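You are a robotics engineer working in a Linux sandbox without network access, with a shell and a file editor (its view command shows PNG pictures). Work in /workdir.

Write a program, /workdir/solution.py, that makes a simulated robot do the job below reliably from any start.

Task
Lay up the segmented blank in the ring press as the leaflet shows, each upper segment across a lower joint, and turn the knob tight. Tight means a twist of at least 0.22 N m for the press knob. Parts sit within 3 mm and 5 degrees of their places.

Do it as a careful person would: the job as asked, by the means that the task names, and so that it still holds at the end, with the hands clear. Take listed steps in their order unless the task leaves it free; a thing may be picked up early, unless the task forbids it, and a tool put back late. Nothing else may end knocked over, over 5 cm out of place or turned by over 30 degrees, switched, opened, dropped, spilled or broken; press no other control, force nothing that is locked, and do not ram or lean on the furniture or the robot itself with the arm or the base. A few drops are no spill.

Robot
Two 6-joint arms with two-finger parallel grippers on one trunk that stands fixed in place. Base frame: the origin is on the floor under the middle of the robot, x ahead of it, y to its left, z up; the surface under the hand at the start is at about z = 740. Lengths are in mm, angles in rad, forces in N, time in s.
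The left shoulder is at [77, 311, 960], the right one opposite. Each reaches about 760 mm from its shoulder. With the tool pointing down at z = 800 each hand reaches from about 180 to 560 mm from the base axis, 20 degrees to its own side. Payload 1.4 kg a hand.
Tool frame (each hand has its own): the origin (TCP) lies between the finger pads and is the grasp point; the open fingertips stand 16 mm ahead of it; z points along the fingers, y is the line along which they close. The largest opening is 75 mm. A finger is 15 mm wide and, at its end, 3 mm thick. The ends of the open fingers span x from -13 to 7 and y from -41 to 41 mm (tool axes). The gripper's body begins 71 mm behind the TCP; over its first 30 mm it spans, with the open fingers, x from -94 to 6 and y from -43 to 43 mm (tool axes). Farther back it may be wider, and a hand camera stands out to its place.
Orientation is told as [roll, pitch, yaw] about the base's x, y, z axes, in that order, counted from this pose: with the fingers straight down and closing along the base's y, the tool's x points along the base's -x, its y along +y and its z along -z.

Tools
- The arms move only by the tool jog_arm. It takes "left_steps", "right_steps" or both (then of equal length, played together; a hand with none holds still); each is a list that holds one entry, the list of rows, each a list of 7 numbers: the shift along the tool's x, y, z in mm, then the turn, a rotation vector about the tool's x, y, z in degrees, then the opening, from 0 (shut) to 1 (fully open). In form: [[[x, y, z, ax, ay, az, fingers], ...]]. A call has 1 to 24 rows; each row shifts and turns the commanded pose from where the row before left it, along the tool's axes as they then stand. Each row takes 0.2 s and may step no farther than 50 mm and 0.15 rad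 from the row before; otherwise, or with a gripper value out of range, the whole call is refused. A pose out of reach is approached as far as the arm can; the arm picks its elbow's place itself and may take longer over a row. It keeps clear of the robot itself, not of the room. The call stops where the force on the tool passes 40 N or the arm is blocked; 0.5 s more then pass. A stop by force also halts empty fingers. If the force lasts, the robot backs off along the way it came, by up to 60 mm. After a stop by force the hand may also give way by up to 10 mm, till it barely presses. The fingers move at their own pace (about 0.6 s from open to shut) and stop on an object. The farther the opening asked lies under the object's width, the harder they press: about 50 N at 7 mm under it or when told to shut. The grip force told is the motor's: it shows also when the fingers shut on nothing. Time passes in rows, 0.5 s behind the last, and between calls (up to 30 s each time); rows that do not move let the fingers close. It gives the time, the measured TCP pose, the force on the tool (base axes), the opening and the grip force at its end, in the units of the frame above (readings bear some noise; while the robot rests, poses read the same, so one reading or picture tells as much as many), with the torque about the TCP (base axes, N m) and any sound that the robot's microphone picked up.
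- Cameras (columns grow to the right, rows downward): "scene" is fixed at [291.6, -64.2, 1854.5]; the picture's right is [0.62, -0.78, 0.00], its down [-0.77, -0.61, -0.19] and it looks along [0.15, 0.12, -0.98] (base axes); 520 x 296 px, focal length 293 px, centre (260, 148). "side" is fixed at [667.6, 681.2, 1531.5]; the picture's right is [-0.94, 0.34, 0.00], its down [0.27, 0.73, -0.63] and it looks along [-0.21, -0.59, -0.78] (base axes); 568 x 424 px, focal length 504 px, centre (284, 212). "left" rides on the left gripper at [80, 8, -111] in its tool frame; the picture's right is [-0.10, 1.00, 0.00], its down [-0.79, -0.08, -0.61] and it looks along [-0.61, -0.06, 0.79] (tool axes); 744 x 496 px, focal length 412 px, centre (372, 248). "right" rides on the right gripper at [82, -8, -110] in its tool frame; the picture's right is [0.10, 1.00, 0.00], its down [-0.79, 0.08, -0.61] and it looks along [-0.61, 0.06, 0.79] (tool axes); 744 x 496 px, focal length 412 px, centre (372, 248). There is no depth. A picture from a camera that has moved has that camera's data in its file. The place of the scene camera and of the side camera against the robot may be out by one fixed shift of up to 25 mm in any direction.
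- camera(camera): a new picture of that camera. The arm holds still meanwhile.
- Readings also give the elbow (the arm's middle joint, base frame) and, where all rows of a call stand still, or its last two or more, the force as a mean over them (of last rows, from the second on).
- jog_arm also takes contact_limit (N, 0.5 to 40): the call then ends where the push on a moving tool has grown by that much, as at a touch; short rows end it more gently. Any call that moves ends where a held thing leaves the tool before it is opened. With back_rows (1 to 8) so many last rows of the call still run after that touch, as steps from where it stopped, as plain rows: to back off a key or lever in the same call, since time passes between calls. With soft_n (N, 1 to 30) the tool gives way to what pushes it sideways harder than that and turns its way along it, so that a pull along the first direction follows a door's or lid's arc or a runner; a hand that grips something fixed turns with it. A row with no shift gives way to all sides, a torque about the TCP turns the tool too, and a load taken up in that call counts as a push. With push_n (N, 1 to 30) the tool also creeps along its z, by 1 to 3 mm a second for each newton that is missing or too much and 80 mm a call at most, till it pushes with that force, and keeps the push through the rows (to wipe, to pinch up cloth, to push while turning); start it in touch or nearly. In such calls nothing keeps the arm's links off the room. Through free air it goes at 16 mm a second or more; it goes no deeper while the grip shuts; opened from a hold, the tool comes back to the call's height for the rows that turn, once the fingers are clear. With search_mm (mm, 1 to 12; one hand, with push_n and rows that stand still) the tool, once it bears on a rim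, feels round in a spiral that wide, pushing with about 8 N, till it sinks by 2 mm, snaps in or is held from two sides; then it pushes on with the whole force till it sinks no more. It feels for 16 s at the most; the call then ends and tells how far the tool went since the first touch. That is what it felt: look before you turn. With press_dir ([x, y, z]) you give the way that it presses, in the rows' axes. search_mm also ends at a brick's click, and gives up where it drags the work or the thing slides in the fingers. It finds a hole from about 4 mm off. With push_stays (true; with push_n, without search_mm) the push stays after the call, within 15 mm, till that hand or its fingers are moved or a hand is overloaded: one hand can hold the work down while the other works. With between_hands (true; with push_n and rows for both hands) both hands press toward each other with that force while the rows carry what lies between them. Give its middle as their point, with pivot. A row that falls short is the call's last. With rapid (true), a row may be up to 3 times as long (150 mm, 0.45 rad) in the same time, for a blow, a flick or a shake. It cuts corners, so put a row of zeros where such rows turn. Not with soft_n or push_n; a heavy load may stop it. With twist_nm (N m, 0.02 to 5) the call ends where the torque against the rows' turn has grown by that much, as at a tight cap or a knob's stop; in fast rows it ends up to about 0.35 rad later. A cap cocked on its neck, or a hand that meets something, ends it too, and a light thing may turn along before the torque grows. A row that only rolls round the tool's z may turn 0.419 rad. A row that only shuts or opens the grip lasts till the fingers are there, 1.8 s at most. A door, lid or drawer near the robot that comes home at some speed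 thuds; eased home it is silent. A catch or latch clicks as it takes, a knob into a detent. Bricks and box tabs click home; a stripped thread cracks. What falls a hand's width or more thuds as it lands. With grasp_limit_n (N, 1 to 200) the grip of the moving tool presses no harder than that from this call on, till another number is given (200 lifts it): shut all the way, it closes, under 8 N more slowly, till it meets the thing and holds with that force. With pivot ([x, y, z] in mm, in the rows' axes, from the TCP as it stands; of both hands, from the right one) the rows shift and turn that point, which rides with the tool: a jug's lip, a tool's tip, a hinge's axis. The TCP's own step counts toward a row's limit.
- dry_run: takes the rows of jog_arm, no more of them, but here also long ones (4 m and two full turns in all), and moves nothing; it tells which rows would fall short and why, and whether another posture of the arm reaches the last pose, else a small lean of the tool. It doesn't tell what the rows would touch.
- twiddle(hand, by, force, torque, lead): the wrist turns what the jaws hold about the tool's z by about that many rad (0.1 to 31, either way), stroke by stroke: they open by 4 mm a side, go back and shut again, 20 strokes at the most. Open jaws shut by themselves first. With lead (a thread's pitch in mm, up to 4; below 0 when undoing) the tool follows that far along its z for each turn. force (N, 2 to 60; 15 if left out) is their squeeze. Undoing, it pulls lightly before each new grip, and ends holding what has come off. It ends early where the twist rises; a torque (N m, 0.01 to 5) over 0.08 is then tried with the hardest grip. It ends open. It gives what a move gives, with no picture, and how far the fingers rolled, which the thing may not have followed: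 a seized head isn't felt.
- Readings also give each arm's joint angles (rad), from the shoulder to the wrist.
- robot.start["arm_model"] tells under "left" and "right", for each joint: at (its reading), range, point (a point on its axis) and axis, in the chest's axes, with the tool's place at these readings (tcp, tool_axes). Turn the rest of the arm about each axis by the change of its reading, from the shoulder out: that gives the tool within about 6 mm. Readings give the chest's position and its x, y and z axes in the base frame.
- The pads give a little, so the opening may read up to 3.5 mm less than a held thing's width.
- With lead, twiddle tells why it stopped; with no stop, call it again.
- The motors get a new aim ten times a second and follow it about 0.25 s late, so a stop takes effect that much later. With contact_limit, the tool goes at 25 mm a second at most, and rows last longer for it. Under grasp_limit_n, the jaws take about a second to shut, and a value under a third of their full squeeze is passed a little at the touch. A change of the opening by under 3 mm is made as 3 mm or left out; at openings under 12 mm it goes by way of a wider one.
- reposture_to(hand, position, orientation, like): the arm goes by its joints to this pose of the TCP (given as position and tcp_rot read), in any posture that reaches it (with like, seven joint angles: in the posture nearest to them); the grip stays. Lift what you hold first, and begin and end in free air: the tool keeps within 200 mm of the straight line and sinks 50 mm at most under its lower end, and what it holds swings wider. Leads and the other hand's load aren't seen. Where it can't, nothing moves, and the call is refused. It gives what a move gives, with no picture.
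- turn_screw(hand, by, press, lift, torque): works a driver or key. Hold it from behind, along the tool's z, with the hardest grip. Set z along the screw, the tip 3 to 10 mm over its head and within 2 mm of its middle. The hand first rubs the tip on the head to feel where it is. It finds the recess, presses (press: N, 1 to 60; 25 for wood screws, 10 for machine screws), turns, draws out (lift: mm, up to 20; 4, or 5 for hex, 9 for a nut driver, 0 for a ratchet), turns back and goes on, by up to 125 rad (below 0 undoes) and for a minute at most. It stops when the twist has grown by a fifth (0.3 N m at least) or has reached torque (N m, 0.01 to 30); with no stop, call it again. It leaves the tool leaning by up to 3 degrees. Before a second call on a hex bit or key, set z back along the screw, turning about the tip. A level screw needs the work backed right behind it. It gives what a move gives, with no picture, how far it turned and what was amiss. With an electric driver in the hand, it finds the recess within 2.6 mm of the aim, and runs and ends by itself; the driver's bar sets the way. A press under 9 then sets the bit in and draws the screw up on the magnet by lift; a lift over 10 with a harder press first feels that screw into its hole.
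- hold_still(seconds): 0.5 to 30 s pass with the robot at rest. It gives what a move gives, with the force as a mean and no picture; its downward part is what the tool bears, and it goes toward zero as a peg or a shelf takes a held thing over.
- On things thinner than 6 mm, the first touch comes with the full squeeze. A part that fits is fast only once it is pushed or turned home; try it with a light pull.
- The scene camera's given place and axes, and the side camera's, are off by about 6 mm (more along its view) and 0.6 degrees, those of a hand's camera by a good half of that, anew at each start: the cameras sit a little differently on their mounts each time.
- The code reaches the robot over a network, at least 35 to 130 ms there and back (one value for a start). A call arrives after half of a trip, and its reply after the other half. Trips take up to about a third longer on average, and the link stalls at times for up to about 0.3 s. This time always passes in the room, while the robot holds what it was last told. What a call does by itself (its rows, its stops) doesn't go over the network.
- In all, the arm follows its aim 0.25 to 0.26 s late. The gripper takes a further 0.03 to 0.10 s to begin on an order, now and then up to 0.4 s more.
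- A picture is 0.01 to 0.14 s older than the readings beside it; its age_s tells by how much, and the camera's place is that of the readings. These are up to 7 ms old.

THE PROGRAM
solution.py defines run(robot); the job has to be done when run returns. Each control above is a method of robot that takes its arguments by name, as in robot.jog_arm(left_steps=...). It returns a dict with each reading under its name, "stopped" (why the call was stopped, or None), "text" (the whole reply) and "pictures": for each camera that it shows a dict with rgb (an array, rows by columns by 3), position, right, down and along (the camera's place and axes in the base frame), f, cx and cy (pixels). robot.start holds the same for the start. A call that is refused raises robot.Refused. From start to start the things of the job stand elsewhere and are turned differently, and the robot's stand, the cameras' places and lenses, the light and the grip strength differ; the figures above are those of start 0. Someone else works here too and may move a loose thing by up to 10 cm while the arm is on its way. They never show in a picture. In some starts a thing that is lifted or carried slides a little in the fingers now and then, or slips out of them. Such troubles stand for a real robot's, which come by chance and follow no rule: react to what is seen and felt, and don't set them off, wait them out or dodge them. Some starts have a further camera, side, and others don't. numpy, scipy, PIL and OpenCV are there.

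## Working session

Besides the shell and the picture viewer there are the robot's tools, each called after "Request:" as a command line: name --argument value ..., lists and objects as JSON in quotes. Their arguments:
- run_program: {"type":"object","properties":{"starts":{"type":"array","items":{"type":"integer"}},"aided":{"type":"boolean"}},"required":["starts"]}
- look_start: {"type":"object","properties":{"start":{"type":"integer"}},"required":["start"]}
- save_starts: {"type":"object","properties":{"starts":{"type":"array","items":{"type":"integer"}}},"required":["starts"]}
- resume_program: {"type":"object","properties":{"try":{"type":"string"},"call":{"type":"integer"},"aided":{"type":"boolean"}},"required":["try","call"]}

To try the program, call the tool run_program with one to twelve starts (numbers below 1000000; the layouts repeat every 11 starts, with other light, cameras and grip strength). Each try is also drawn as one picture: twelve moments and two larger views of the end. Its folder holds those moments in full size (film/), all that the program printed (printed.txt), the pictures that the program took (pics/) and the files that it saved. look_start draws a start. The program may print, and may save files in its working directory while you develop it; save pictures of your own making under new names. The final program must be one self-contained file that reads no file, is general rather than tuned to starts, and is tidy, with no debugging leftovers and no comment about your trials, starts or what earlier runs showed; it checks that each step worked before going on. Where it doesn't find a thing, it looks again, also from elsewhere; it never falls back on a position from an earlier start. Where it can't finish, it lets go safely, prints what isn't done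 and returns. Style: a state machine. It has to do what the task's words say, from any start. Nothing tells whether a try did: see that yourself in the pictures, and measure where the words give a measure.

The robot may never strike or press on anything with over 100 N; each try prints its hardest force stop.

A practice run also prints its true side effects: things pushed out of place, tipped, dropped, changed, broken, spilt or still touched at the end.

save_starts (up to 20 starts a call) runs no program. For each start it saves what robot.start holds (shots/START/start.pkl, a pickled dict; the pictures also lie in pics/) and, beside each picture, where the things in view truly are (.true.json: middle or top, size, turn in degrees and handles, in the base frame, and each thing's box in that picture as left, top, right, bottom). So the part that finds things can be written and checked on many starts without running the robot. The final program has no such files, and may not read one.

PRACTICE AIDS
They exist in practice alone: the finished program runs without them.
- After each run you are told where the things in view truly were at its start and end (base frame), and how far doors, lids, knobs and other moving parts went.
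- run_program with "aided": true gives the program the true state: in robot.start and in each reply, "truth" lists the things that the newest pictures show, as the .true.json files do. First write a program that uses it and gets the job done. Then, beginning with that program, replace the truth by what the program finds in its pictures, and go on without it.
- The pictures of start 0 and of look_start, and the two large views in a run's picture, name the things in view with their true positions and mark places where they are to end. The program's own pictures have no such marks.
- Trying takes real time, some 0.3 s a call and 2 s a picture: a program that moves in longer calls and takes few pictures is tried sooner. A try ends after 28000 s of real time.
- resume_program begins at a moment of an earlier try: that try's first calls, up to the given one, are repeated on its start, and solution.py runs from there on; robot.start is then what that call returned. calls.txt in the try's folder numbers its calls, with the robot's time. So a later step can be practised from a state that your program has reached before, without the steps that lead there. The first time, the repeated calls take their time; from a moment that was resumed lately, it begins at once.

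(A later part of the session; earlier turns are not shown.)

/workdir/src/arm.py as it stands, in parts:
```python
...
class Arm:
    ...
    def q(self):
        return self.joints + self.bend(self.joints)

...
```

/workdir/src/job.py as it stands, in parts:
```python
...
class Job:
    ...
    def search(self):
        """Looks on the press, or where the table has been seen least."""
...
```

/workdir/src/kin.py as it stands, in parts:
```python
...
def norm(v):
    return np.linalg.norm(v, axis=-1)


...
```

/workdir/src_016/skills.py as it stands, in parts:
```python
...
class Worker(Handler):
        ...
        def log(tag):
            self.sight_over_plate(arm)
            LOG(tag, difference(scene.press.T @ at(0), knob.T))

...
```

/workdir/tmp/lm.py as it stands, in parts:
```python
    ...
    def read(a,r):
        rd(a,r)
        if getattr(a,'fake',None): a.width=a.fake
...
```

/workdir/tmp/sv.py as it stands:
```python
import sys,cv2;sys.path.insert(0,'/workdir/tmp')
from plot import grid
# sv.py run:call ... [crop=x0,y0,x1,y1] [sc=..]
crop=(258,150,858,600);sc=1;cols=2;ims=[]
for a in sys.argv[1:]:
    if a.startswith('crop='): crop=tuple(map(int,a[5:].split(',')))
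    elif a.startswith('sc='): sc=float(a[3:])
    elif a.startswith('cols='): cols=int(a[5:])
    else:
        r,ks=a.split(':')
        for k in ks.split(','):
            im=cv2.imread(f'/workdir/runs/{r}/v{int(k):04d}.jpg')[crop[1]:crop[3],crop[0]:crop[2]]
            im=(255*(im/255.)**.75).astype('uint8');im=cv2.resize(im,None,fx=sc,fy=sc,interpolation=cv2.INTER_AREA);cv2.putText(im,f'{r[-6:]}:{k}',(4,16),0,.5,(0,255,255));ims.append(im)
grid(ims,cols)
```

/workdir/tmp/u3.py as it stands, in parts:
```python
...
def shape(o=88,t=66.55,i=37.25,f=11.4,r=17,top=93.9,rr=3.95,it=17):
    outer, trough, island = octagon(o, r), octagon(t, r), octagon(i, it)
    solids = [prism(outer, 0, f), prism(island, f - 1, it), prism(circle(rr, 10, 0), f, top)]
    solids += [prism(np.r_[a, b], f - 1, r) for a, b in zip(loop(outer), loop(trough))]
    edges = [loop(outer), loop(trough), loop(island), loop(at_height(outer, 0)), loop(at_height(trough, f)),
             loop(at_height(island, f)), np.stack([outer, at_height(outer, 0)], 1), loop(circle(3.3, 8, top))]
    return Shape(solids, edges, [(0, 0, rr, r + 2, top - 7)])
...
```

View /workdir/tmp/m.png

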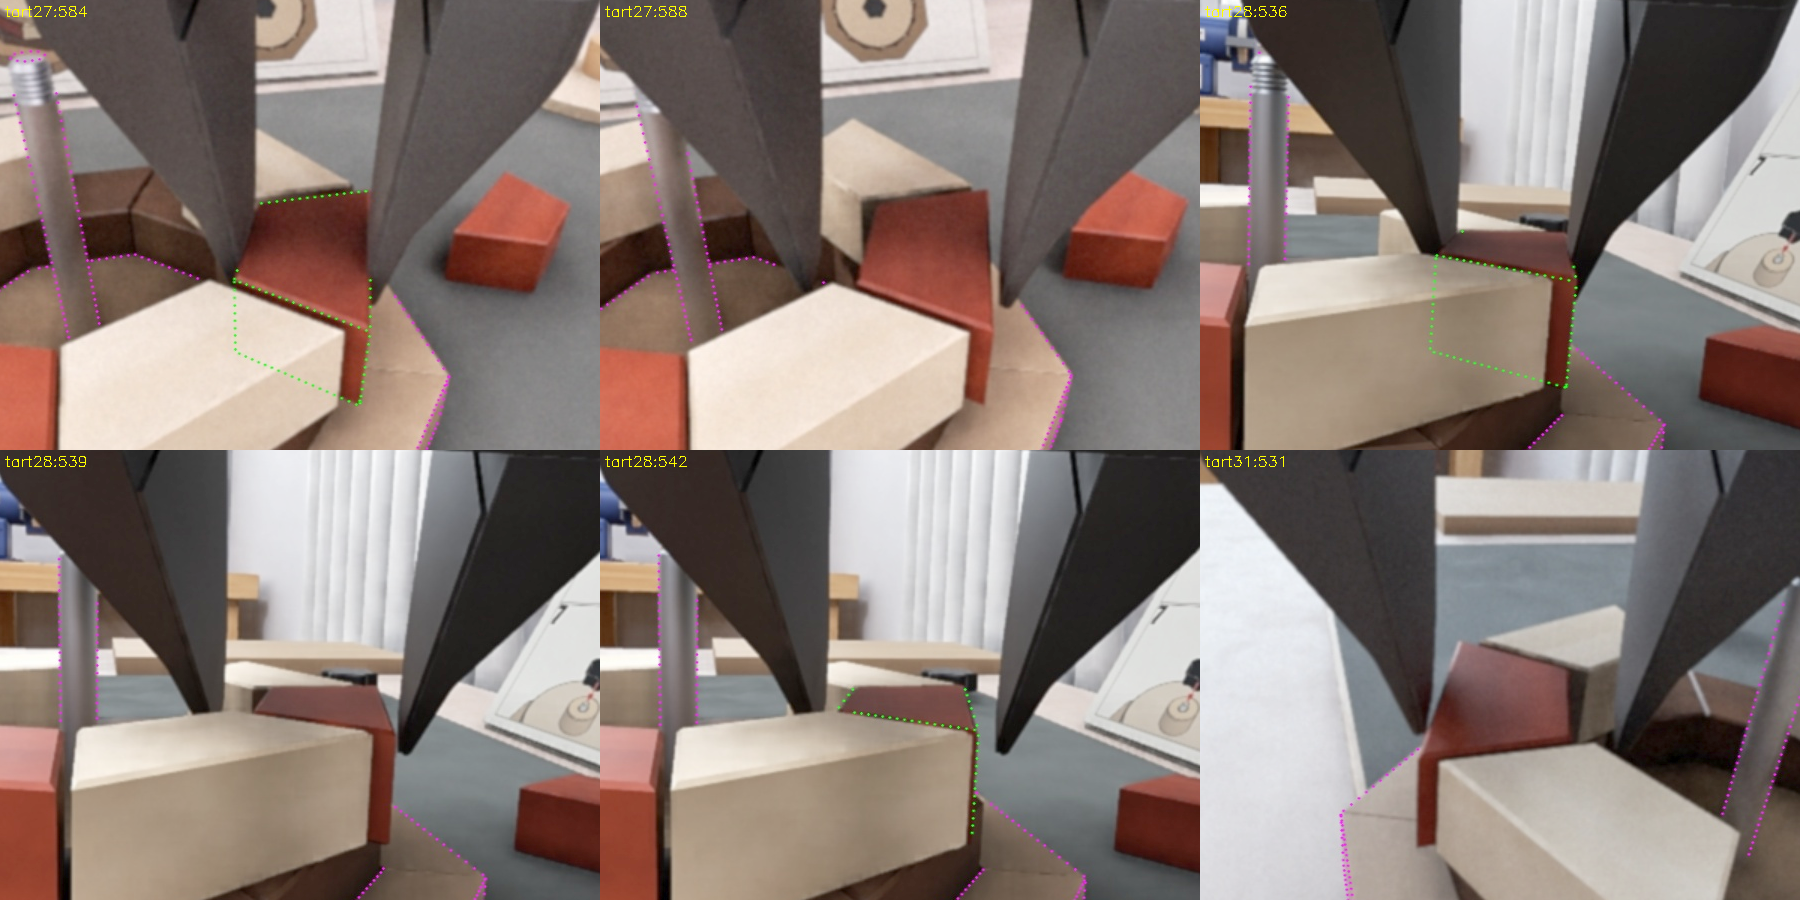

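```bash
cd /workdir && cat > tmp/w1.py <<'EOF'
import re,sys,glob,numpy as np
for d in sorted(glob.glob('/workdir/runs/%s_start*'%sys.argv[1])):
    L=open(d+'/log.txt').read().split('\n');first=True;out=[];n=0;di=[];last=None
    for i,l in enumerate(L):
        if '] pick ' in l: first=True;kind=l.split()[3]
        m=re.search(r'\] held q([\d.]+) s([\d.]+) d\[(.*)\]',l)
        if m:
            v=np.array(m.group(3).split(),float)
            if not first and kind in('wal','map','pad') and (np.linalg.norm(v[:3])>1.5 or np.abs(v[3:]).max()>2.5): out.append('%s:%s q%s'%(l.split()[0][1:],v.tolist(),m.group(1)))
            first=False;n+=1
        if '] draw in' in l and 'draw in' not in L[i-2]+L[i-1]: last=l.split('[')[2].split(',')[1]
        if '] draw in' in l and 'draw in' not in L[i+2]+L[i+1]: di.append(kind[0]+last.strip()+('X' if 'TROUBLE' in L[i+1] else ''))
    print(d[-7:],n,out[:6],'\n    ',*di)
EOF
python3 tmp/w1.py 021; ls runs/021_start27 | grep -v "^v0\|^state"; ls runs/021_start27/pics | head -3
```

```text
start22 84 [] 
     m1.6
start23 140 ['593:[0.4, -0.0, -1.7, -0.3, 0.3, -0.0] q0.75'] 
     m-1.9 m-0.9 m1.0 p-6.0 p-7.8 p-9.9 p-7.7 m-7.8 m-9.4 p-7.7
start24 318 [] 
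     m2.2 p-9.1 p-6.6 p-10.6 p-6.9 p-7.7 p-10.0 m-8.5 p-9.0 m-6.5 m1.7 p-7.5 p-9.9 p-8.1 p-7.9 m-8.5 p-7.3 p-10.5 m-6.9 m-9.9 p-7.4 m-7.1 p-7.3
start25 164 ['220:[-0.2, -0.1, -2.0, -0.1, -0.4, 0.0] q0.80', '286:[-0.4, -0.0, -2.2, 0.2, 0.8, -1.0] q0.89', '365:[-0.0, 0.1, -1.5, -0.4, -0.2, -0.1] q0.79'] 
     p-9.6 p-6.6 p-8.2 p-8.7 p-4.1
start26 119 ['637:[1.0, -1.0, -0.3, 0.2, -0.7, 4.2] q0.67'] 
     m0.6 p-8.2 p-7.5 p-8.1X p-11.8X p-7.8X p-5.6 p-7.2
start27 107 [] 
     m-2.7 p-5.5 p-10.4X p-8.7 p-7.4
start28 120 [] 
     p-9.6 p-6.8 p-6.1 p-6.2
start29 139 [] 
     m1.2 p-8.5 p-6.8 p-7.2 p-6.4
start30 95 ['138:[1.4, 1.1, -0.3, 0.7, -0.9, -2.7] q0.66'] 
     p-7.9X m1.6 p-8.6X p-9.0X
start31 119 ['321:[-0.0, -0.1, -2.5, -0.5, -0.2, 0.2] q0.78', '343:[0.0, -0.0, 1.2, 0.8, -3.0, 0.2] q0.84', '407:[0.4, 0.0, -1.6, -0.5, -0.4, 0.6] q0.84', '429:[0.0, -0.0, -2.9, 0.1, 0.4, -0.0] q0.79', '741:[-0.0, -0.1, -1.8, -0.3, 1.3, 0.0] q0.84'] 
     p-7.2X p-6.2X p-8.8X p-6.7X p-6.3X p-7.1 p-7.6X
start32 227 [] 
     m1.0 p-8.1 p-9.1 p-10.2 p-6.1 m-5.3 m-6.3 p-7.1 p-8.6
calls.txt
film
film.png
log.txt
pics
printed.txt
solution.py
taps.txt
000_left.json
000_left.png
000_right.json
```

```bash
cd /workdir && awk '/pick pla/{f=1} f' runs/021_start28/log.txt | grep -E "PLATE|LAID|KNOB|STROKE|TWIST|TIGHT|TROUBLE|hold|width" | sed 's/  */ /g' | cut -c1-170 | head -62
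```

```text
[640 1037s] width 34.40
[651 1054s] hold [-1.2 2.2 1.5 0.4 0.4 0.1] [1.5, -3.3, -1.0, -0.3, -0.4, -0.0]
[655 1057s] hold [-1.2 0.1 -2.3 0.2 0.4 -0.6] [1.7, -0.1, 1.4, -0.1, -0.4, 0.0]
[660 1062s] hold [-1.8 0. -2.3 -0.4 0.7 0.3] [2.4, -0.3, 1.4, 0.3, -0.6, -0.0]
[665 1068s] hold [-1.6 -1. -1.4 -0.4 0.5 -0.3] [2.3, 1.3, 0.8, 0.3, -0.4, 0.0]
[669 1071s] hold [-0.8 0.2 -1.4 0.5 0.1 -1. ] [1.1, -0.1, 0.8, -0.5, -0.1, 0.1]
[671 1074s] PLATE [ -0.6 0.7 -16. -0.1 0.6 0.3]
[673 1077s] PLATE [ 0.7 0. 1.6 0. -0. -0. ]
[675 1079s] PLATE [ 0.7 -0.2 1.2 -0.1 0. 0.1]
[678 1082s] LAID plate [ 0.7 -0.2 1. -0.2 -0.1 -5. ]
[685 1098s] width 35.30
[692 1107s] hold [-2.6 -0.1 1.3 0.2 0.7 0. ] [3.4, 0.2, -0.7, -0.1, -0.5, -0.0]
[696 1112s] hold [-2.3 0.1 -1.5 0.1 0.8 1.3] [2.9, 0.1, 0.8, -0.1, -0.5, -0.2]
[700 1118s] hold [-2.4 -0.3 -1.5 -1. 0.7 3.1] [3.1, 0.3, 0.8, 0.7, -0.4, -0.4]
[704 1123s] hold [-2.4 0.1 -1.4 -0.4 0.7 2.1] [3.0, 0.0, 0.7, 0.2, -0.5, -0.3]
[708 1128s] hold [-4.4 -0. -1.6 -0.8 0.5 2.9] [6.1, 0.0, 0.8, 0.5, -0.3, -0.4]
[712 1133s] hold [-4.4 0.1 -1.3 0.1 0.4 1.6] [6.1, 0.2, 0.7, -0.1, -0.2, -0.2]
[714 1136s] KNOB [-2.6 0.1 1.3 0.1 -1.6 0. ]
[716 1144s] KNOB [ -1.5 2.6 1.3 -0.6 -1.3 -59.6]
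[718 1146s] KNOB [ -1.4 2.7 1.3 -0.5 -1.3 -59.6]
[721 1151s] STROKES left 27 30 120
[729 1168s] STROKE [ -1.9 -0.9 10. 0.1 -0.2 -29.5] 1 35.30 120 [ 0.3 -0.2 -1.1] [-0. -0. -2.] [507.3 56.1] [-2. -2. -1.]
[735 1179s] TWIST the left arm stopped: stopped in row 7 (left hand): the torque grew by the amount asked; the commanded pose is now the measured one [ 22. 5. -12.]
[735 1179s] STROKE [ -0.8 -0.3 9.9 0.3 -0.1 -149.8] 0 35.30 25 [-1.3 0.3 0.1] [ 0.1 0.5 -2. ] [506. 54.4] [ 22. 5. -12.]
[741 1195s] STROKE [ -0.7 -0.6 9.9 0.4 -0. -172.6] -23 35.70 27 [-1.1 1. -0.5] [ 0.1 0.5 -2. ] [505.3 53.9] [-8. -8. 2.]
[748 1206s] TWIST the left arm stopped: stopped in row 8 (left hand): the torque grew by the amount asked; the commanded pose is now the measured one [ 28. 7. -12.]
[748 1206s] STROKE [ -0.7 -0.5 9.9 -0.3 -0.1 161.7] 12 35.70 27 [-0.9 0.9 0.3] [ 0.1 0.5 -2. ] [505.5 54.1] [ 28. 7. -12.]
[756 1220s] STROKE [ -0.4 -0.7 9.8 -0.3 -0.1 137.5] -13 36.30 28 [-0.7 0.6 -0.4] [ 0.1 0.5 -2. ] [504.7 53.8] [-36. -24. -7.]
[765 1241s] STROKE [ -1.9 -1.7 9.6 -0.2 -0.2 109.9] -40 35.30 78 [ 0.6 0.9 -0.5] [ 0.1 0.5 -2. ] [506.4 55.1] [-15. -8. 6.]
[772 1254s] TWIST the left arm stopped: stopped in row 8 (left hand): the torque grew by the amount asked; the commanded pose is now the measured one [ 33. 6. -15.]
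[772 1254s] STROKE [-1.5 -1.4 9.1 -0.1 -0.2 33.4] 3 35.30 33 [0.1 2. 0.1] [ 0.1 0.5 -2. ] [505.9 54.4] [ 33. 6. -15.]
[779 1268s] TWIST the left arm stopped: stopped in row 6 (left hand): the torque grew by the amount asked; the commanded pose is now the measured one [35. 40. -9.]
[779 1268s] STROKE [-0.3 -0.7 9.4 -0. -0.2 2. ] -28 35.50 4 [-0.2 0.1 0.3] [ 0.1 0.5 -2. ] [505.1 54.5] [35. 40. -9.]
[786 1282s] TWIST the left arm stopped: stopped in row 4 (left hand): the torque grew by the amount asked; the commanded pose is now the measured one [21. 29. -4.]
[786 1282s] STROKE [-0.1 -0.7 9.3 -0. -0.2 -0.8] -31 35.30 2 [-0.3 0.4 0.1] [ 0.1 0.5 -2. ] [504.3 53.5] [21. 29. -4.]
[794 1296s] TWIST the left arm stopped: stopped in row 4 (left hand): the torque grew by the amount asked; the commanded pose is now the measured one [ 8. 7. -12.]
[794 1296s] STROKE [-0.2 -0.7 9.3 0. -0.2 -2.9] -33 35.30 2 [-0.1 0.2 0.1] [ 0.1 0.5 -2. ] [504.1 53. ] [ 8. 7. -12.]
[803 1311s] TWIST the left arm stopped: stopped in row 4 (left hand): the torque grew by the amount asked; the commanded pose is now the measured one [20. 30. -7.]
[803 1311s] STROKE [-1.6 -1.5 9.1 0. -0.2 -3.1] -33 35.30 2 [-0.1 0.3 0.1] [ 0.1 0.5 -2. ] [505.6 53.5] [20. 30. -7.]
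[811 1331s] STROKE [-0.3 -0.8 9.4 0. -0.2 -5.2] -35 35.30 29 [-0.1 1.3 -0.2] [ 0.1 0.5 -2. ] [504. 52.2] [-30. -32. -4.]
[817 1345s] STROKE [ -0.3 -0.6 9.2 0.1 -0.2 -34.4] -4 35.50 114 [ 1.1 4.4 -1. ] [ 0.1 0.5 -2. ] [504.7 52.1] [-5. -3. -1.]
[824 1361s] STROKE [ -0.1 -0.5 8.8 0.3 -0.1 -148.6] 1 35.50 121 [ 0.8 1.6 -1.1] [-0. -0.7 -2. ] [505.7 54.3] [-4. -7. 2.]
[831 1378s] STROKE [-0. -0.5 8.3 -0.2 -0.2 92.2] 2 35.30 122 [ 0.6 0.6 -1.2] [-0.3 -0.9 -2. ] [505.9 54.7] [-14. -7. -6.]
[837 1393s] STROKE [ -0.1 -0.6 8. 0.1 -0.2 -28. ] 2 35.50 122 [ 1.2 2.4 -0.9] [-0.5 -0.6 -2. ] [506. 54.6] [-20. -41. 1.]
[843 1408s] STROKE [ -0.1 -0.4 7.4 0.3 -0.1 -149.2] 1 35.30 120 [ 0.3 0.9 -0.9] [-1.1 -1.4 -2. ] [506.9 55.6] [-28. -28. -4.]
[850 1425s] STROKE [-0.5 -0.5 7.1 -0.2 -0.2 90.8] 1 35.50 120 [ 0.3 0.8 -0.9] [-1.4 -1.6 -2. ] [507.5 55.7] [-23. -24. 0.]
[857 1442s] STROKE [ -0.3 -0.4 6.6 0.1 -0.2 -28.7] 1 35.50 121 [-0. 0.3 -0.8] [-1.8 -1.7 -2. ] [507.7 55.4] [-14. -9. 2.]
[863 1458s] STROKE [ -0.3 -0.5 6.2 0.3 -0.1 -148.9] 1 35.30 120 [-0.5 0.2 -0.7] [-2. -1.5 -2. ] [507.7 55.2] [-19. -3. -1.]
[869 1474s] STROKE [-0.3 -0.6 5.8 -0.2 -0.2 91.4] 1 35.50 120 [-0.4 0.2 -1.1] [-2.1 -1.1 -2. ] [507.8 55.7] [-20. 7. 0.]
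[875 1490s] STROKE [ -0.2 -0.6 5.4 0.1 -0.2 -28.7] 1 35.30 120 [-0.6 0.5 -1. ] [-2.2 -0.9 -2. ] [507.4 55.3] [-16. 2. -2.]
[881 1507s] STROKE [ -0.1 -0.5 4.9 0.3 -0.1 -148.8] 1 35.30 120 [-0.6 -0.1 -1. ] [-2. -0.7 -2. ] [507.1 55.4] [-11. 5. -2.]
[886 1523s] TWIST the left arm stopped: stopped in row 24 (left hand): the torque grew by the amount asked; the commanded pose is now the measured one [32. 29. -6.]
[886 1523s] STROKE [-0.1 -0.5 4.4 -0.2 -0.2 91.1] 1 35.30 119 [ 1.1 1.9 -1.1] [-1.9 -0.2 -2. ] [506.9 55.2] [32. 29. -6.]
[893 1535s] TWIST the left arm stopped: stopped in row 4 (left hand): the torque grew by the amount asked; the commanded pose is now the measured one [24. 7. -5.]
[893 1535s] STROKE [ -0.4 -0.6 4.2 0.1 -0.2 -27.4] 3 35.50 1 [0. 0.5 0.4] [-2.7 -0.9 -2. ] [508.1 56. ] [24. 7. -5.]
[898 1540s] TWIST the left arm stopped: stopped in row 3 (left hand): the torque grew by the amount asked; the commanded pose is now the measured one [31. 23. 5.]
[898 1540s] STROKE [ -0.3 -0.6 4.3 0.1 -0.2 -29.2] 1 35.50 1 [-0.2 0. 0.1] [-2.7 -0.9 -2. ] [507.5 55.3] [31. 23. 5.]
[903 1546s] TWIST the left arm stopped: stopped in row 3 (left hand): the torque grew by the amount asked; the commanded pose is now the measured one [ 9. 20. -1.]
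[903 1546s] STROKE [ -0.5 -0.6 4.2 0.1 -0.2 -29.6] 0 35.30 1 [0.2 0.4 0. ] [-2.7 -0.9 -2. ] [507.1 54.7] [ 9. 20. -1.]
[908 1551s] TWIST the left arm stopped: stopped in row 4 (left hand): the torque grew by the amount asked; the commanded pose is now the measured one [26. 11. -5.]
[908 1551s] STROKE [ -0.4 -0.6 4.2 0.1 -0.2 -30.5] 0 35.50 1 [-0.2 0.6 0.1] [-2.7 -0.9 -2. ] [506.6 54.9] [26. 11. -5.]
[913 1557s] TWIST the left arm stopped: stopped in row 4 (left hand): the torque grew by the amount asked; the commanded pose is now the measured one [28. 26. -7.]
```

View /workdir/runs/021_start28/film.png

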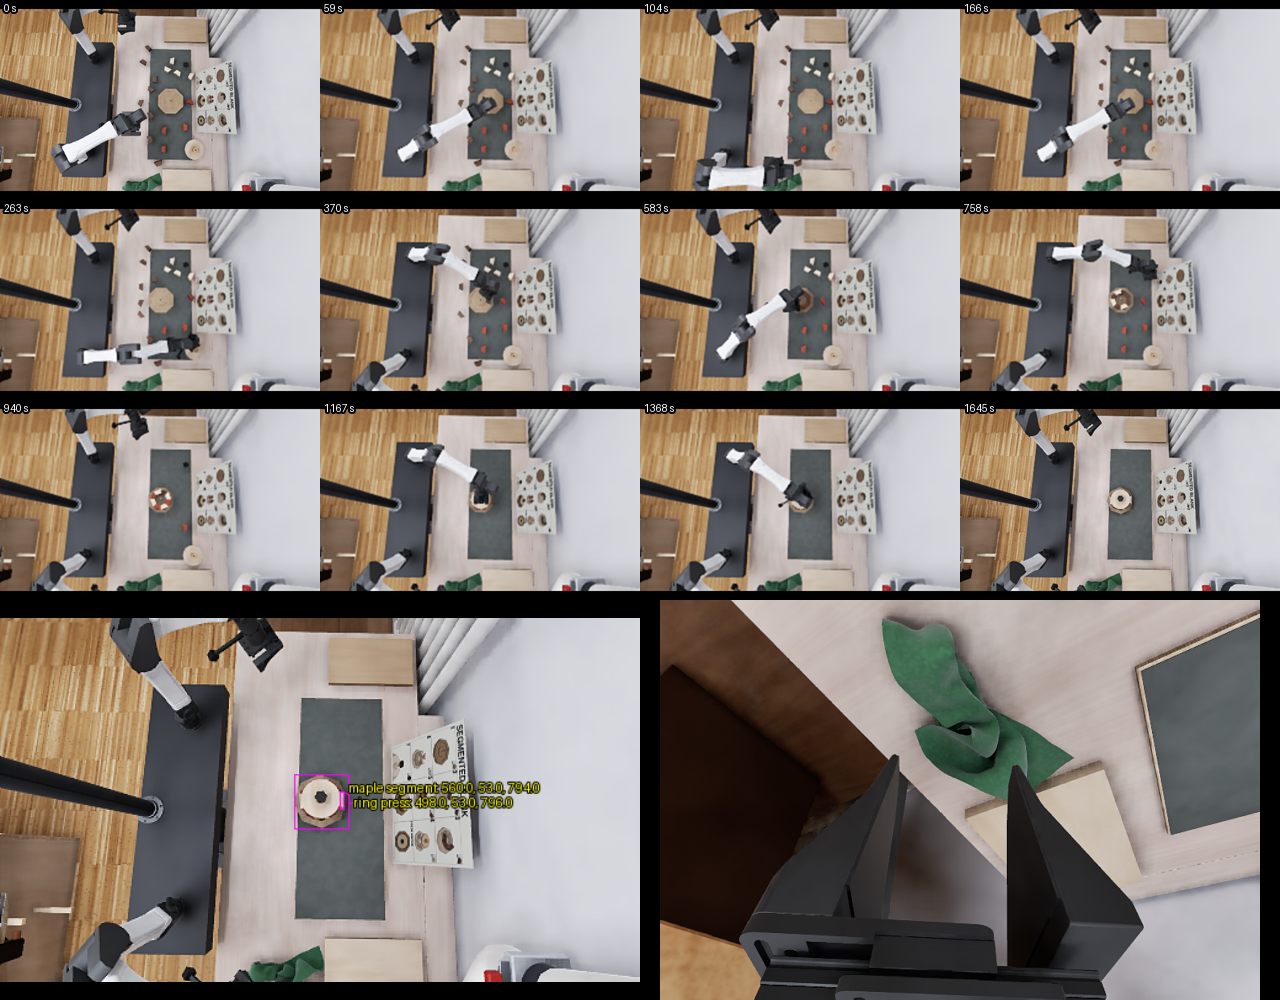

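```bash
cd /workdir && ls runs/021_start28/ | grep "v06[3-9]\|v07[012]\|v09" | tr '\n' ' '; grep "insp " runs/021_start28/log.txt | tail -8 | sed 's/  */ /g' | cut -c1-150;  grep -E "STROKE" runs/021_start28/log.txt | tail -8| sed 's/  */ /g' | cut -c1-150
```

```text
v0633.jpg v0636.jpg v0642.jpg v0645.jpg v0649.jpg v0651.jpg v0655.jpg v0660.jpg v0665.jpg v0669.jpg v0671.jpg v0673.jpg v0675.jpg v0678.jpg v0682.jpg v0687.jpg v0690.jpg v0692.jpg v0696.jpg v0700.jpg v0704.jpg v0708.jpg v0712.jpg v0714.jpg v0716.jpg v0718.jpg v0724.jpg v0726.jpg v0901.jpg v0906.jpg v0911.jpg v0916.jpg v0921.jpg v0927.jpg v0934.jpg v0941.jpg v0948.jpg v0955.jpg [633 1024s] insp 12 0.89 0.65 [-0.8 -0.2 -0. -0. -0. 0.2] 0.84 0.26 [-0.7 0.1 -0.1 0. -0. 0.2]
[633 1024s] insp 13 0.67 0.42 [ 0.4 1.7 0. -0. 0. -0.6] 0.83 0.61 [-2.2 0.1 1.2 0.1 1.2 0.9]
[633 1024s] insp 10 0.91 0.67 [ 0.2 0.8 -0. 0.1 -0. -0.1] 0.89 0.42 [ 0.2 0.7 -0.1 -0. 0. -0.1]
[633 1024s] insp 15 0.73 0.42 [-0.5 0.2 1.2 -2.3 1.6 0.8] 0.86 0.83 [ 0.7 0.7 -0.2 -0.1 -0.1 1.2]
[633 1024s] insp 11 0.86 0.80 [ 0.8 1.2 0.6 -2. -0. 0.5] 0.86 0.98 [-0. 1.4 -0.2 -0.1 0.1 -0.4]
[633 1024s] insp 16 0.83 0.49 [-0.2 0.9 0. 0. 0. 0.2] 0.85 0.46 [-1.7 1. 0. 0. -0. 0.2]
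[633 1024s] insp 14 0.73 0.82 [ 0.8 0.5 -0. -0.1 0. 0.2] 0.79 0.53 [-1.1 1.1 0.9 -2.8 -4.1 0.3]
[633 1024s] insp 9 0.84 0.45 [ 0.1 0.4 -0. -0. -0. 0. ] 0.90 0.36 [-0. 0.4 0. 0.1 -0. -0.1]
[913 1557s] STROKE [ -0.3 -0.5 4.1 0.1 -0.2 -31.9] -2 35.70 1 [-0.9 -0.2 0.1] [-2.7 -0.9 -2. ] [506.3 55.7] [28. 26. -7.]
[918 1566s] STROKE [ -0.3 -0.5 4.1 0.1 -0.2 -33.2] -3 35.90 11 [0.6 1.3 0. ] [-2.7 -0.9 -2. ] [505.3 54.1] [ 7. -12. -15.]
[924 1576s] STROKE [ -0.4 -0.6 4.3 0.1 -0.2 -42.5] -12 35.70 8 [ 0.6 0.8 -0.2] [-2.7 -0.9 -2. ] [505.1 54.1] [ 7. -5. -3.]
[931 1588s] STROKE [ -0.7 -0.6 4.3 0.1 -0.2 -48. ] -18 35.30 1 [-0.5 -0.3 0.2] [-2.7 -0.9 -2. ] [505.1 54.1] [18. 23. 5.]
[938 1598s] STROKE [ -0.7 -0.6 4.3 0.1 -0.2 -48.6] -19 35.30 1 [-0.4 0.6 -0.3] [-2.7 -0.9 -2. ] [504.9 53.2] [19. 11. 1.]
[945 1610s] STROKE [ -0.9 -0.6 4.4 0.1 -0.2 -49.1] -19 35.50 2 [-1.1 -0. 0.1] [-2.7 -0.9 -2. ] [504.3 52.8] [ 20. 9. -10.]
[952 1623s] STROKE [ -0.8 -0.7 4.4 0.1 -0.2 -50.7] -21 35.50 1 [-0.9 0.2 -0.2] [-2.7 -0.9 -2. ] [503.7 52.7] [20. 16. -6.]
[959 1635s] STROKE [ -0.9 -0.7 4.4 0.1 -0.2 -51.7] -22 35.30 1 [-0.3 0.1 0.1] [-2.7 -0.9 -2. ] [502.3 52.1] [23. 16. -3.]
```

```bash
cd /workdir && python3 tmp/sv.py 021_start28:669,673,678,696,714,724,817,875,955 cols=3 sc=0.85 crop=208,100,908,620 2>&1 | tail -1; ls runs/021_start28/ | grep "v08[17]" | tr '\n' ' '
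```

```text
TypeError: 'NoneType' object is not subscriptable
v0814.jpg v0872.jpg v0878.jpg 
```

```bash
cd /workdir && python3 tmp/sv.py 021_start28:669,673,678,696,714,724,814,878,955 cols=3 sc=0.85 crop=208,100,908,620 2>&1 | tail -1
```

```text
(no output)
```

View /workdir/tmp/m.png

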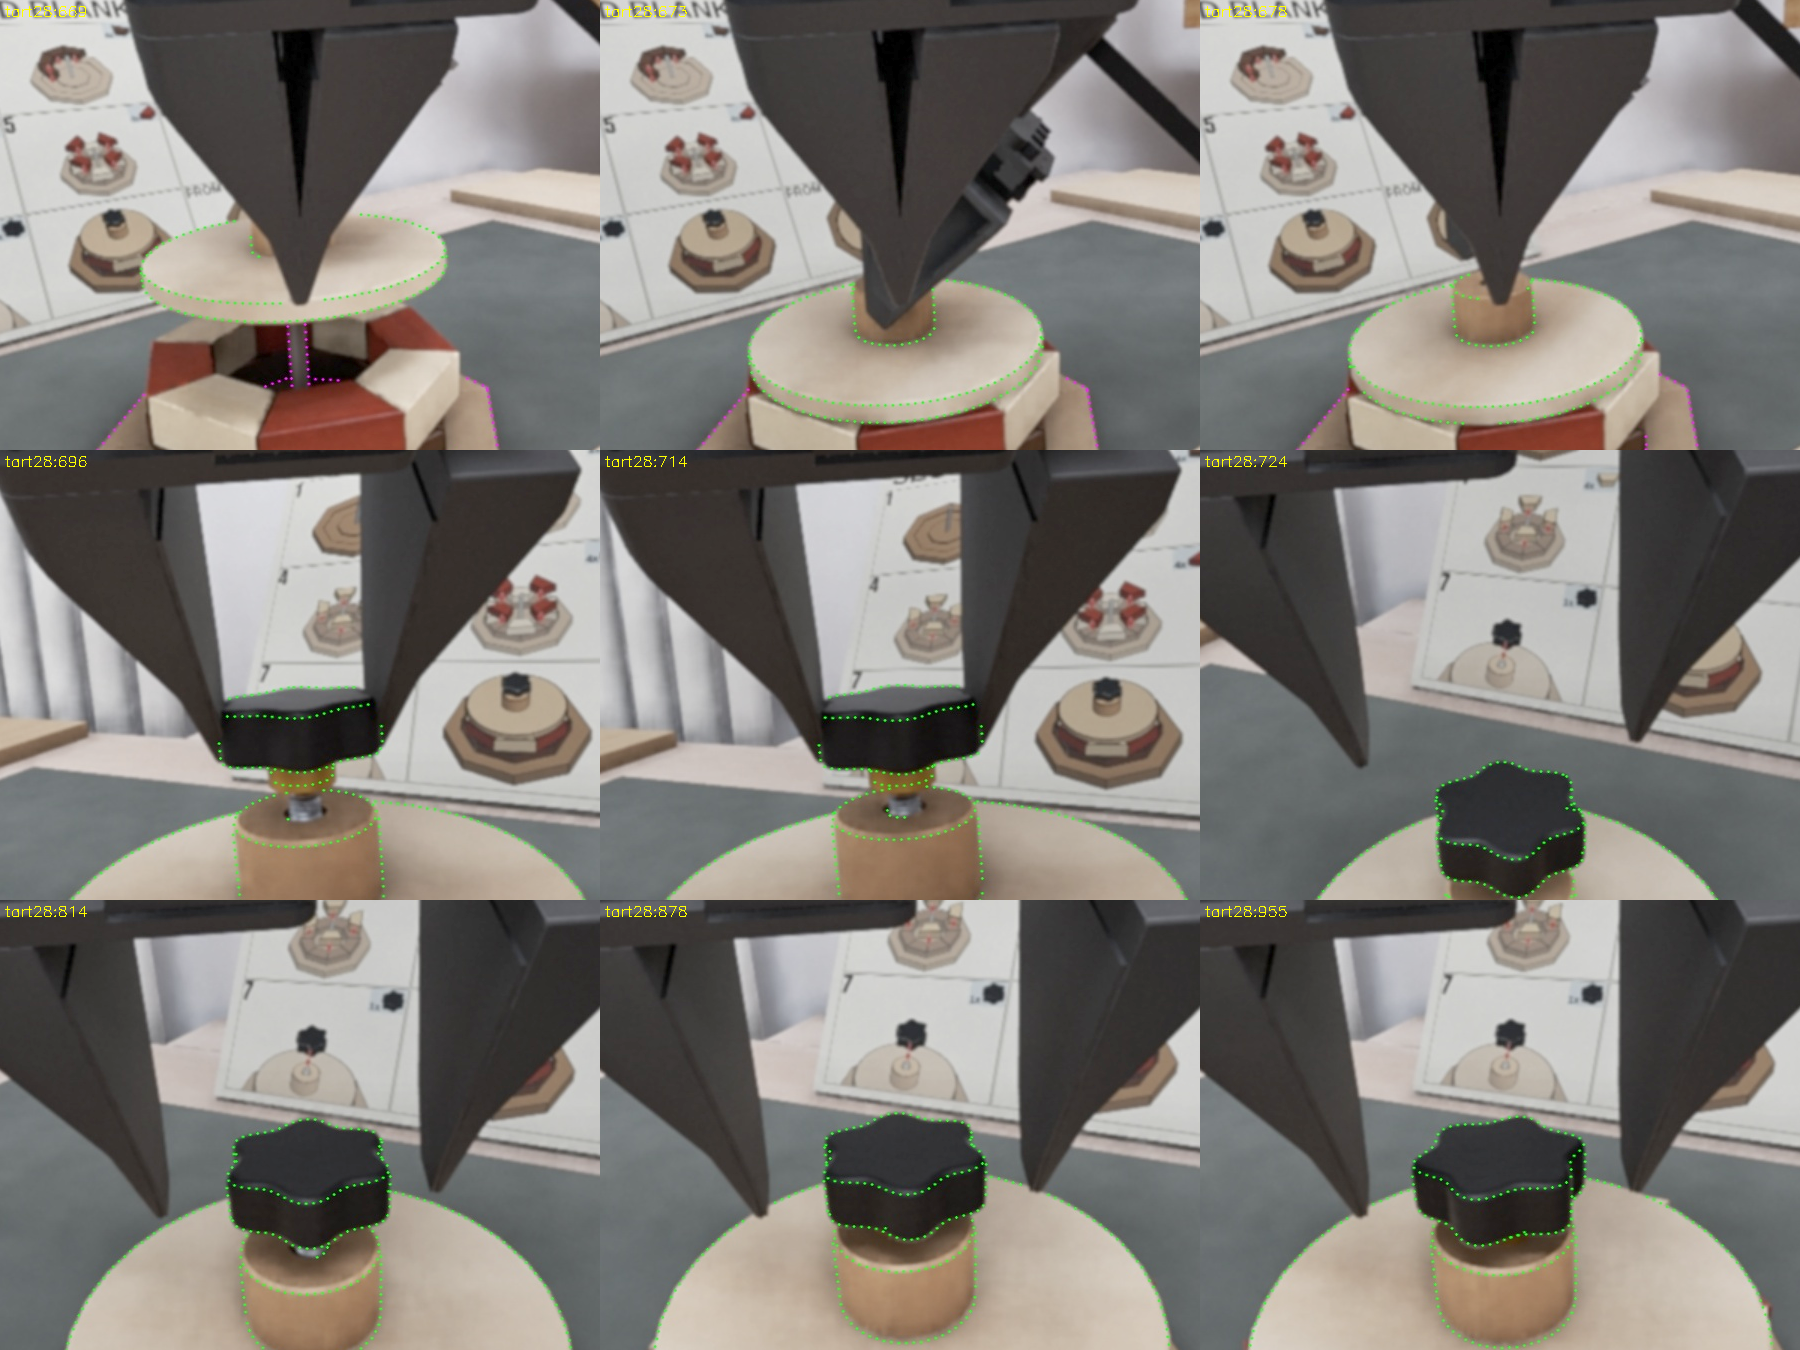

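```bash
cd /workdir && ls runs/021_start28/ | grep "v08[89]" | tr '\n' ' '; python3 tmp/sv.py 021_start28:878,889,901,916,927,955 cols=3 sc=0.75 crop=160,380,960,744 2>&1 | tail -1; python3 - <<'EOF'
import cv2,numpy as np
m=cv2.imread('/workdir/tmp/m.png')
ims=[cv2.resize((255*(cv2.imread(f'/workdir/runs/021_start28/v0{k}.jpg')[330:560,440:690]/255.)**.6).astype('uint8'),None,fx=2.4,fy=2.4,interpolation=cv2.INTER_CUBIC) for k in (690,696,718)]
r=np.hstack(ims);w=max(r.shape[1],m.shape[1]);pad=lambda a:np.pad(a,((0,0),(0,w-a.shape[1]),(0,0)))
cv2.imwrite('/workdir/tmp/m.png',np.vstack([pad(m),pad(r)]))
EOF
```

```text
v0884.jpg v0889.jpg v0896.jpg 
```

View /workdir/tmp/m.png

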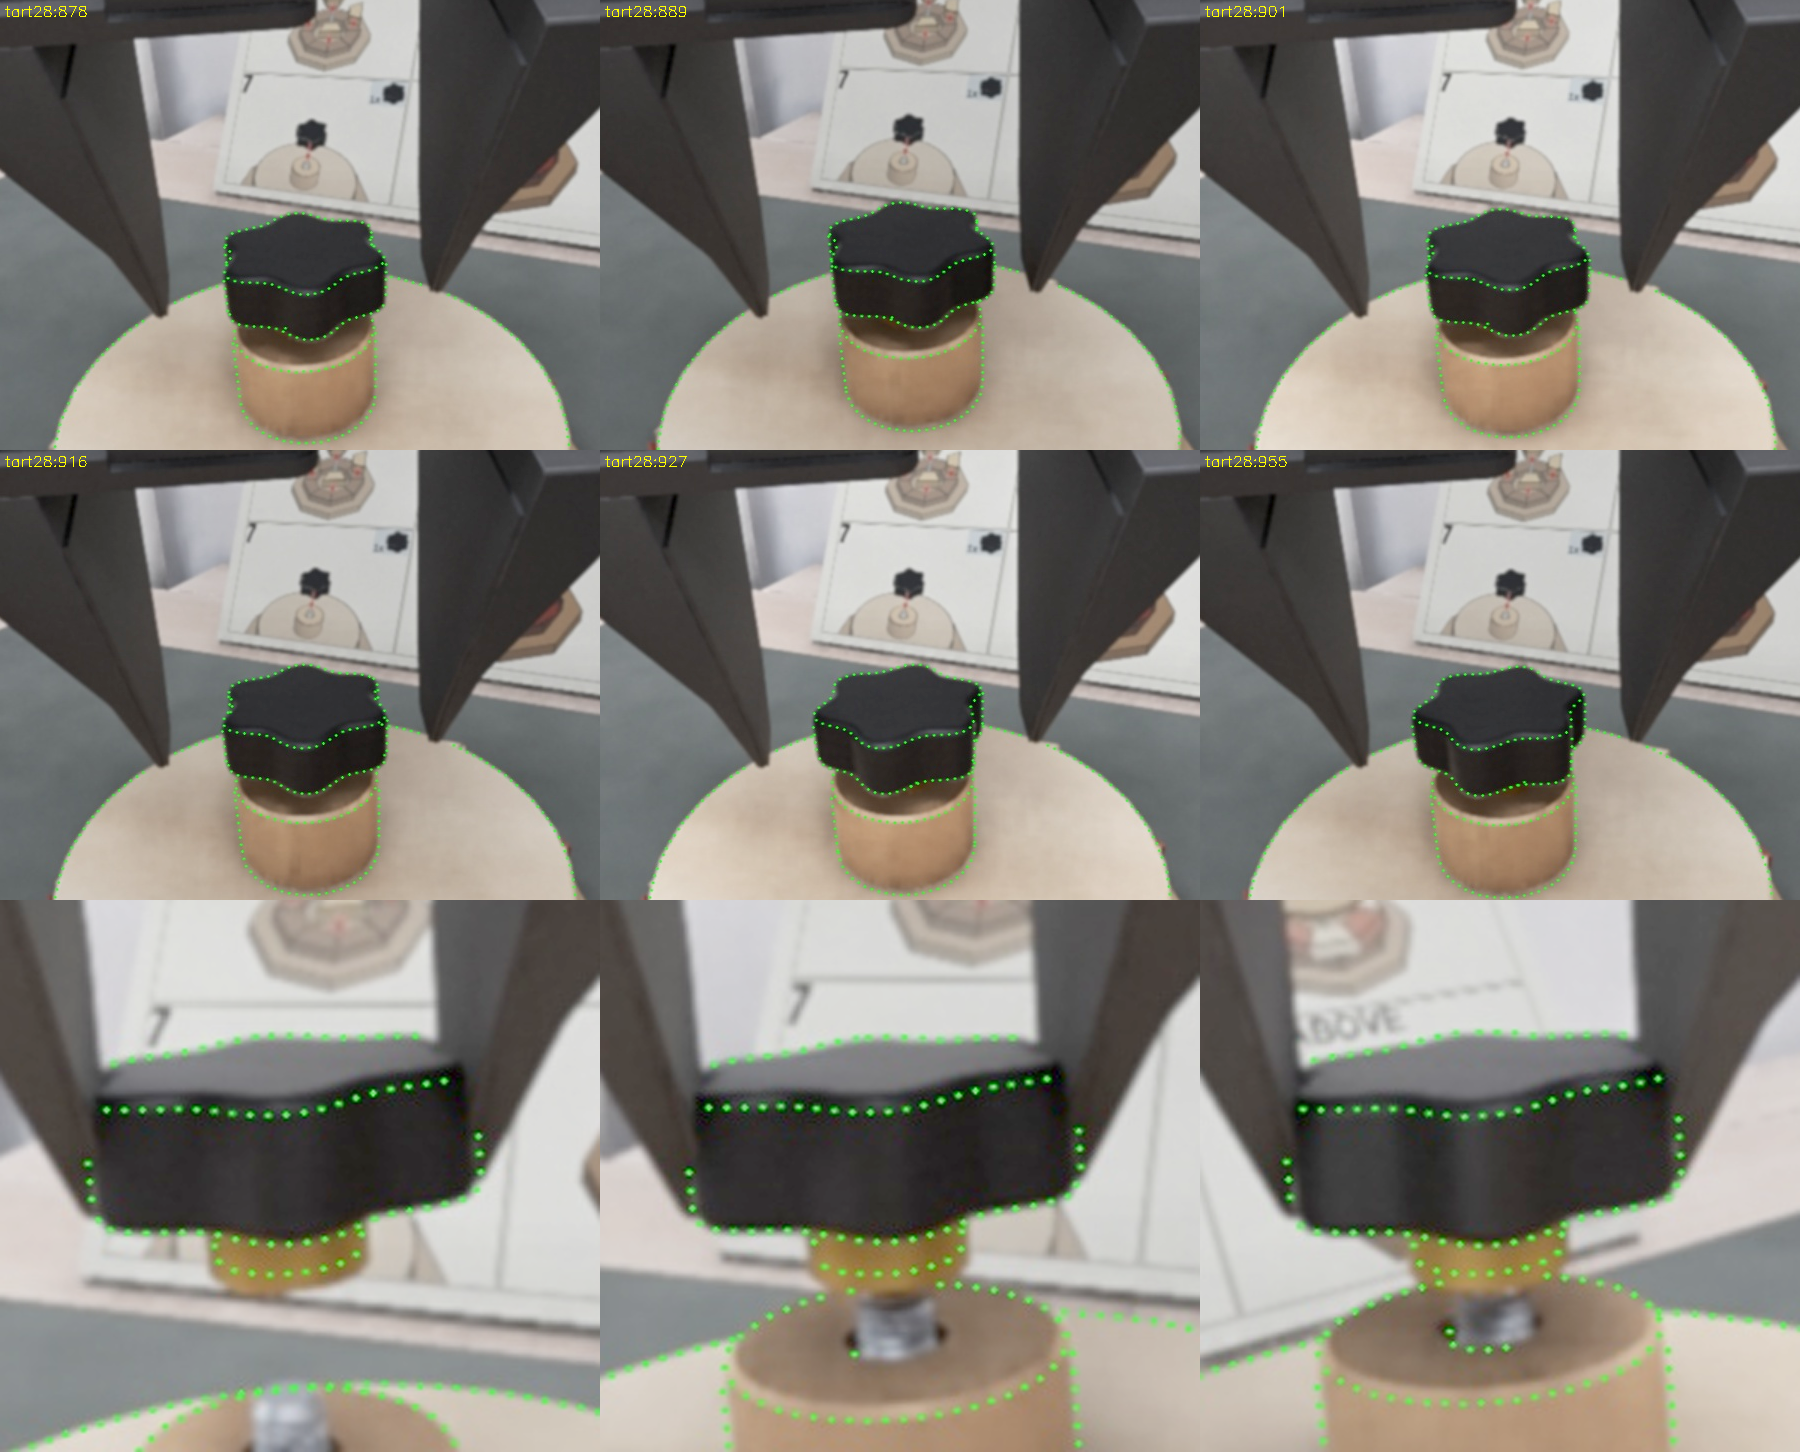

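```bash
cd /workdir && for s in 29 32 24; do echo == $s; awk '/pick pla/{f=1} f' runs/021_start$s/log.txt | grep -E "\] (PLATE|LAID|KNOB|STROKE|TIGHT|TROUBLE|width|pick)" | sed 's/  */ /g; s/PLATE/P/; s/KNOB/K/; s/STROKE/S/; s/ [0-9]*s\]/]/' | cut -c1-105 | head -34; done
```

```text
== 29
[589] pick pla [ 702. -397. 750.] right 9 17
[597] width 34.00
[615] P [ -0.6 0.2 -13.9 0.4 0.4 -0.1]
[617] P [0.3 0.2 2. 0.2 0.1 0. ]
[619] P [ 0.5 0.3 1.9 0. -0.2 -0.1]
[622] LAID plate [ 0.6 0.2 1.4 -0.3 -0.1 5.4]
[622] pick kno [533. 270. 750.] left 7 18
[630] width 35.40
[659] K [-2.1 0.1 2.3 0.2 -0.1 -0. ]
[661] K [ -1.5 2.1 2.1 -0.3 -0.4 -59. ]
[663] K [ -1.6 2.3 2.2 -0.2 -0.3 -59. ]
[690] K [-2. 0.4 2.2 -0.2 -0.1 0.3]
[692] K [ -1.1 2.2 2.1 -0.1 -0.2 -59.3]
[694] K [ -1.2 2.4 2.2 -0.1 0. -59.2]
[704] K [-1.6 0.3 2.6 0.1 0.5 -0.4]
[706] K [ -1. 2.1 2.3 -0.1 -0.2 -59.8]
[708] K [ -0.9 2.1 2.3 -0.1 0.3 -59.7]
[730] K [-1.8 -0.1 2.5 0.5 -0.1 -0.6]
[732] K [ -1.3 2. 2.4 0.1 -0.2 -59.9]
[734] K [ -1.2 2. 2.3 0.1 0. -59.8]
[761] K [-1. 0.8 2.5 -0.2 0.5 -0.2]
[763] K [ -0.6 2.6 2.4 -0.2 0.6 -60.1]
[765] K [ -0.6 2.6 2.4 -0.1 1. -60.3]
[765] TROUBLE the left arm does not reach that far
[767] TROUBLE the left arm stopped: stopped in row 21 (left hand): the force on the tool passed its limit
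[772] TROUBLE the left arm stopped: stopped in row 10 (left hand): the force on the tool passed its limit
[774] TROUBLE the left arm stopped: stopped in row 7 (left hand): the force on the tool passed its limit 
[776] TROUBLE the left arm stopped: stopped in row 15 (left hand): the arm was blocked; the commanded pos
[783] TROUBLE the knob is not where it was
[805] TROUBLE the press is not to be seen
[823] TROUBLE the press is not to be seen
[840] TROUBLE the press is not to be seen
[858] TROUBLE the press is not to be seen
[876] TROUBLE the press is not to be seen
== 32
[915] pick pla [ 665. -275. 749.] right 8 17
[921] width 33.90
[949] P [ -0.3 1.5 -16. -0.3 0.5 -0.1]
[951] P [ 0.9 0.6 2.5 -0.3 0.2 0.4]
[953] P [ 1.1 0.7 2.5 -0.4 0. 0.3]
[956] LAID plate [ 0.6 1. 1.8 -1. 0. 0.8]
[956] pick kno [684. 407. 750.] left 9 18
[967] width 35.40
[982] K [ 0.6 -0.5 -1.8 -0.2 -0.2 0. ]
[984] K [ 1.2 0.3 -2. -0.3 -1.7 -60. ]
[986] K [ 1.1 0.4 1.6 -0.2 -1.6 -60.1]
[996] K [-0.6 -1.4 -1.9 0. -0.3 0.1]
[998] K [ 2.7 0.6 -2. -0.3 -1.8 -59.9]
[1000] K [ 1.6 2.8 2.1 -0.1 -1.4 -60. ]
[1009] K [-1. 0.7 -1.9 0.3 -0.4 0.1]
[1011] K [ -0.3 2.2 -2. -0. -2. -59.8]
[1013] K [ -1.1 3.7 1.4 0.2 -1.8 -59.8]
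[1022] K [ 1.3 0.1 -1.8 -0. -0.2 -0.2]
[1024] K [ 3.1 4. -2. -0.2 -1.6 -60.2]
[1026] K [ 1.7 6.4 2. 0. -1.3 -60.2]
[1039] K [-0.9 0.9 -1.8 0.3 -0.3 0.1]
[1041] K [ 1.2 3.2 -2.1 -0.2 -2. -59.9]
[1043] K [ 0.9 3.7 1.9 -0.1 -1.9 -59.9]
[1044] TROUBLE the knob does not take the thread
[1052] TROUBLE the knob is not where it was
[1060] pick kno [370. 89. 741.] left 5 18
[1069] width 35.40
[1084] K [-0.6 1. 3.1 -0.3 0.4 0.1]
[1086] K [ -0.5 4.4 2.7 -0.5 0.7 -59.9]
[1088] K [ -0.6 4.4 2.7 -0.6 0.9 -60. ]
[1114] K [-1.1 1.5 2.9 -0.6 0.7 0.6]
[1116] K [ -1.1 5.1 2.9 -0.6 0.8 -59.1]
[1118] K [ -1.2 5.1 3. -0.6 1. -59.1]
[1142] K [-1.2 1.5 2.9 -0.9 0.7 0.6]
== 24
[1121] pick pla [ 721. -172. 750.] right 19 17
[1130] width 33.80
[1135] TROUBLE the plate is not in the hand as it should be
[1153] pick pad [511. 152. 792.] left 7 13
[1159] width 27.10
[1179] width 27.80
[1181] LAID pad 13 [ 2. 0. 0.2 -0.2 -0. -0.3] True
[1188] pick map [469. 150. 793.] left 6 10
[1197] width 26.90
[1225] width 27.80
[1227] LAID map 10 [ 1.2 0.6 -0.2 0.1 -0. -1.5] True
[1228] pick map [542. 120. 793.] left 5 9
[1236] width 26.90
[1255] width 27.80
[1257] LAID map 9 [ 0.7 0.1 -0. -0.1 -0.2 -0.7] True
[1264] pick pad [440. 122. 800.] left 15 14
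[1274] width 26.90
[1300] width 27.80
[1302] LAID pad 14 [-1.3 2.2 -1.5 -1.1 4.6 1.5] True
[1309] pick map [510. 50. 795.] left 16 12
[1316] width 26.90
[1336] TROUBLE the press is not where it was
[1352] pick pad [442. 120. 792.] left 15 None
[1358] width 27.10
[1368] pick map [497. -58. 759.] left 17 12
[1374] width 26.90
[1397] width 27.80
[1399] LAID map 12 [-1.3 1.2 -0.1 0. 0. 0.7] True
[1400] pick pad [342. 163. 751.] left 14 14
[1405] width 26.90
[1434] width 27.80
[1436] LAID pad 14 [-2.1 2. -2.8 0. -0.9 -0.6] True
[1444] pick pla [631. -38. 749.] right 9 17
[1450] width 35.00
```

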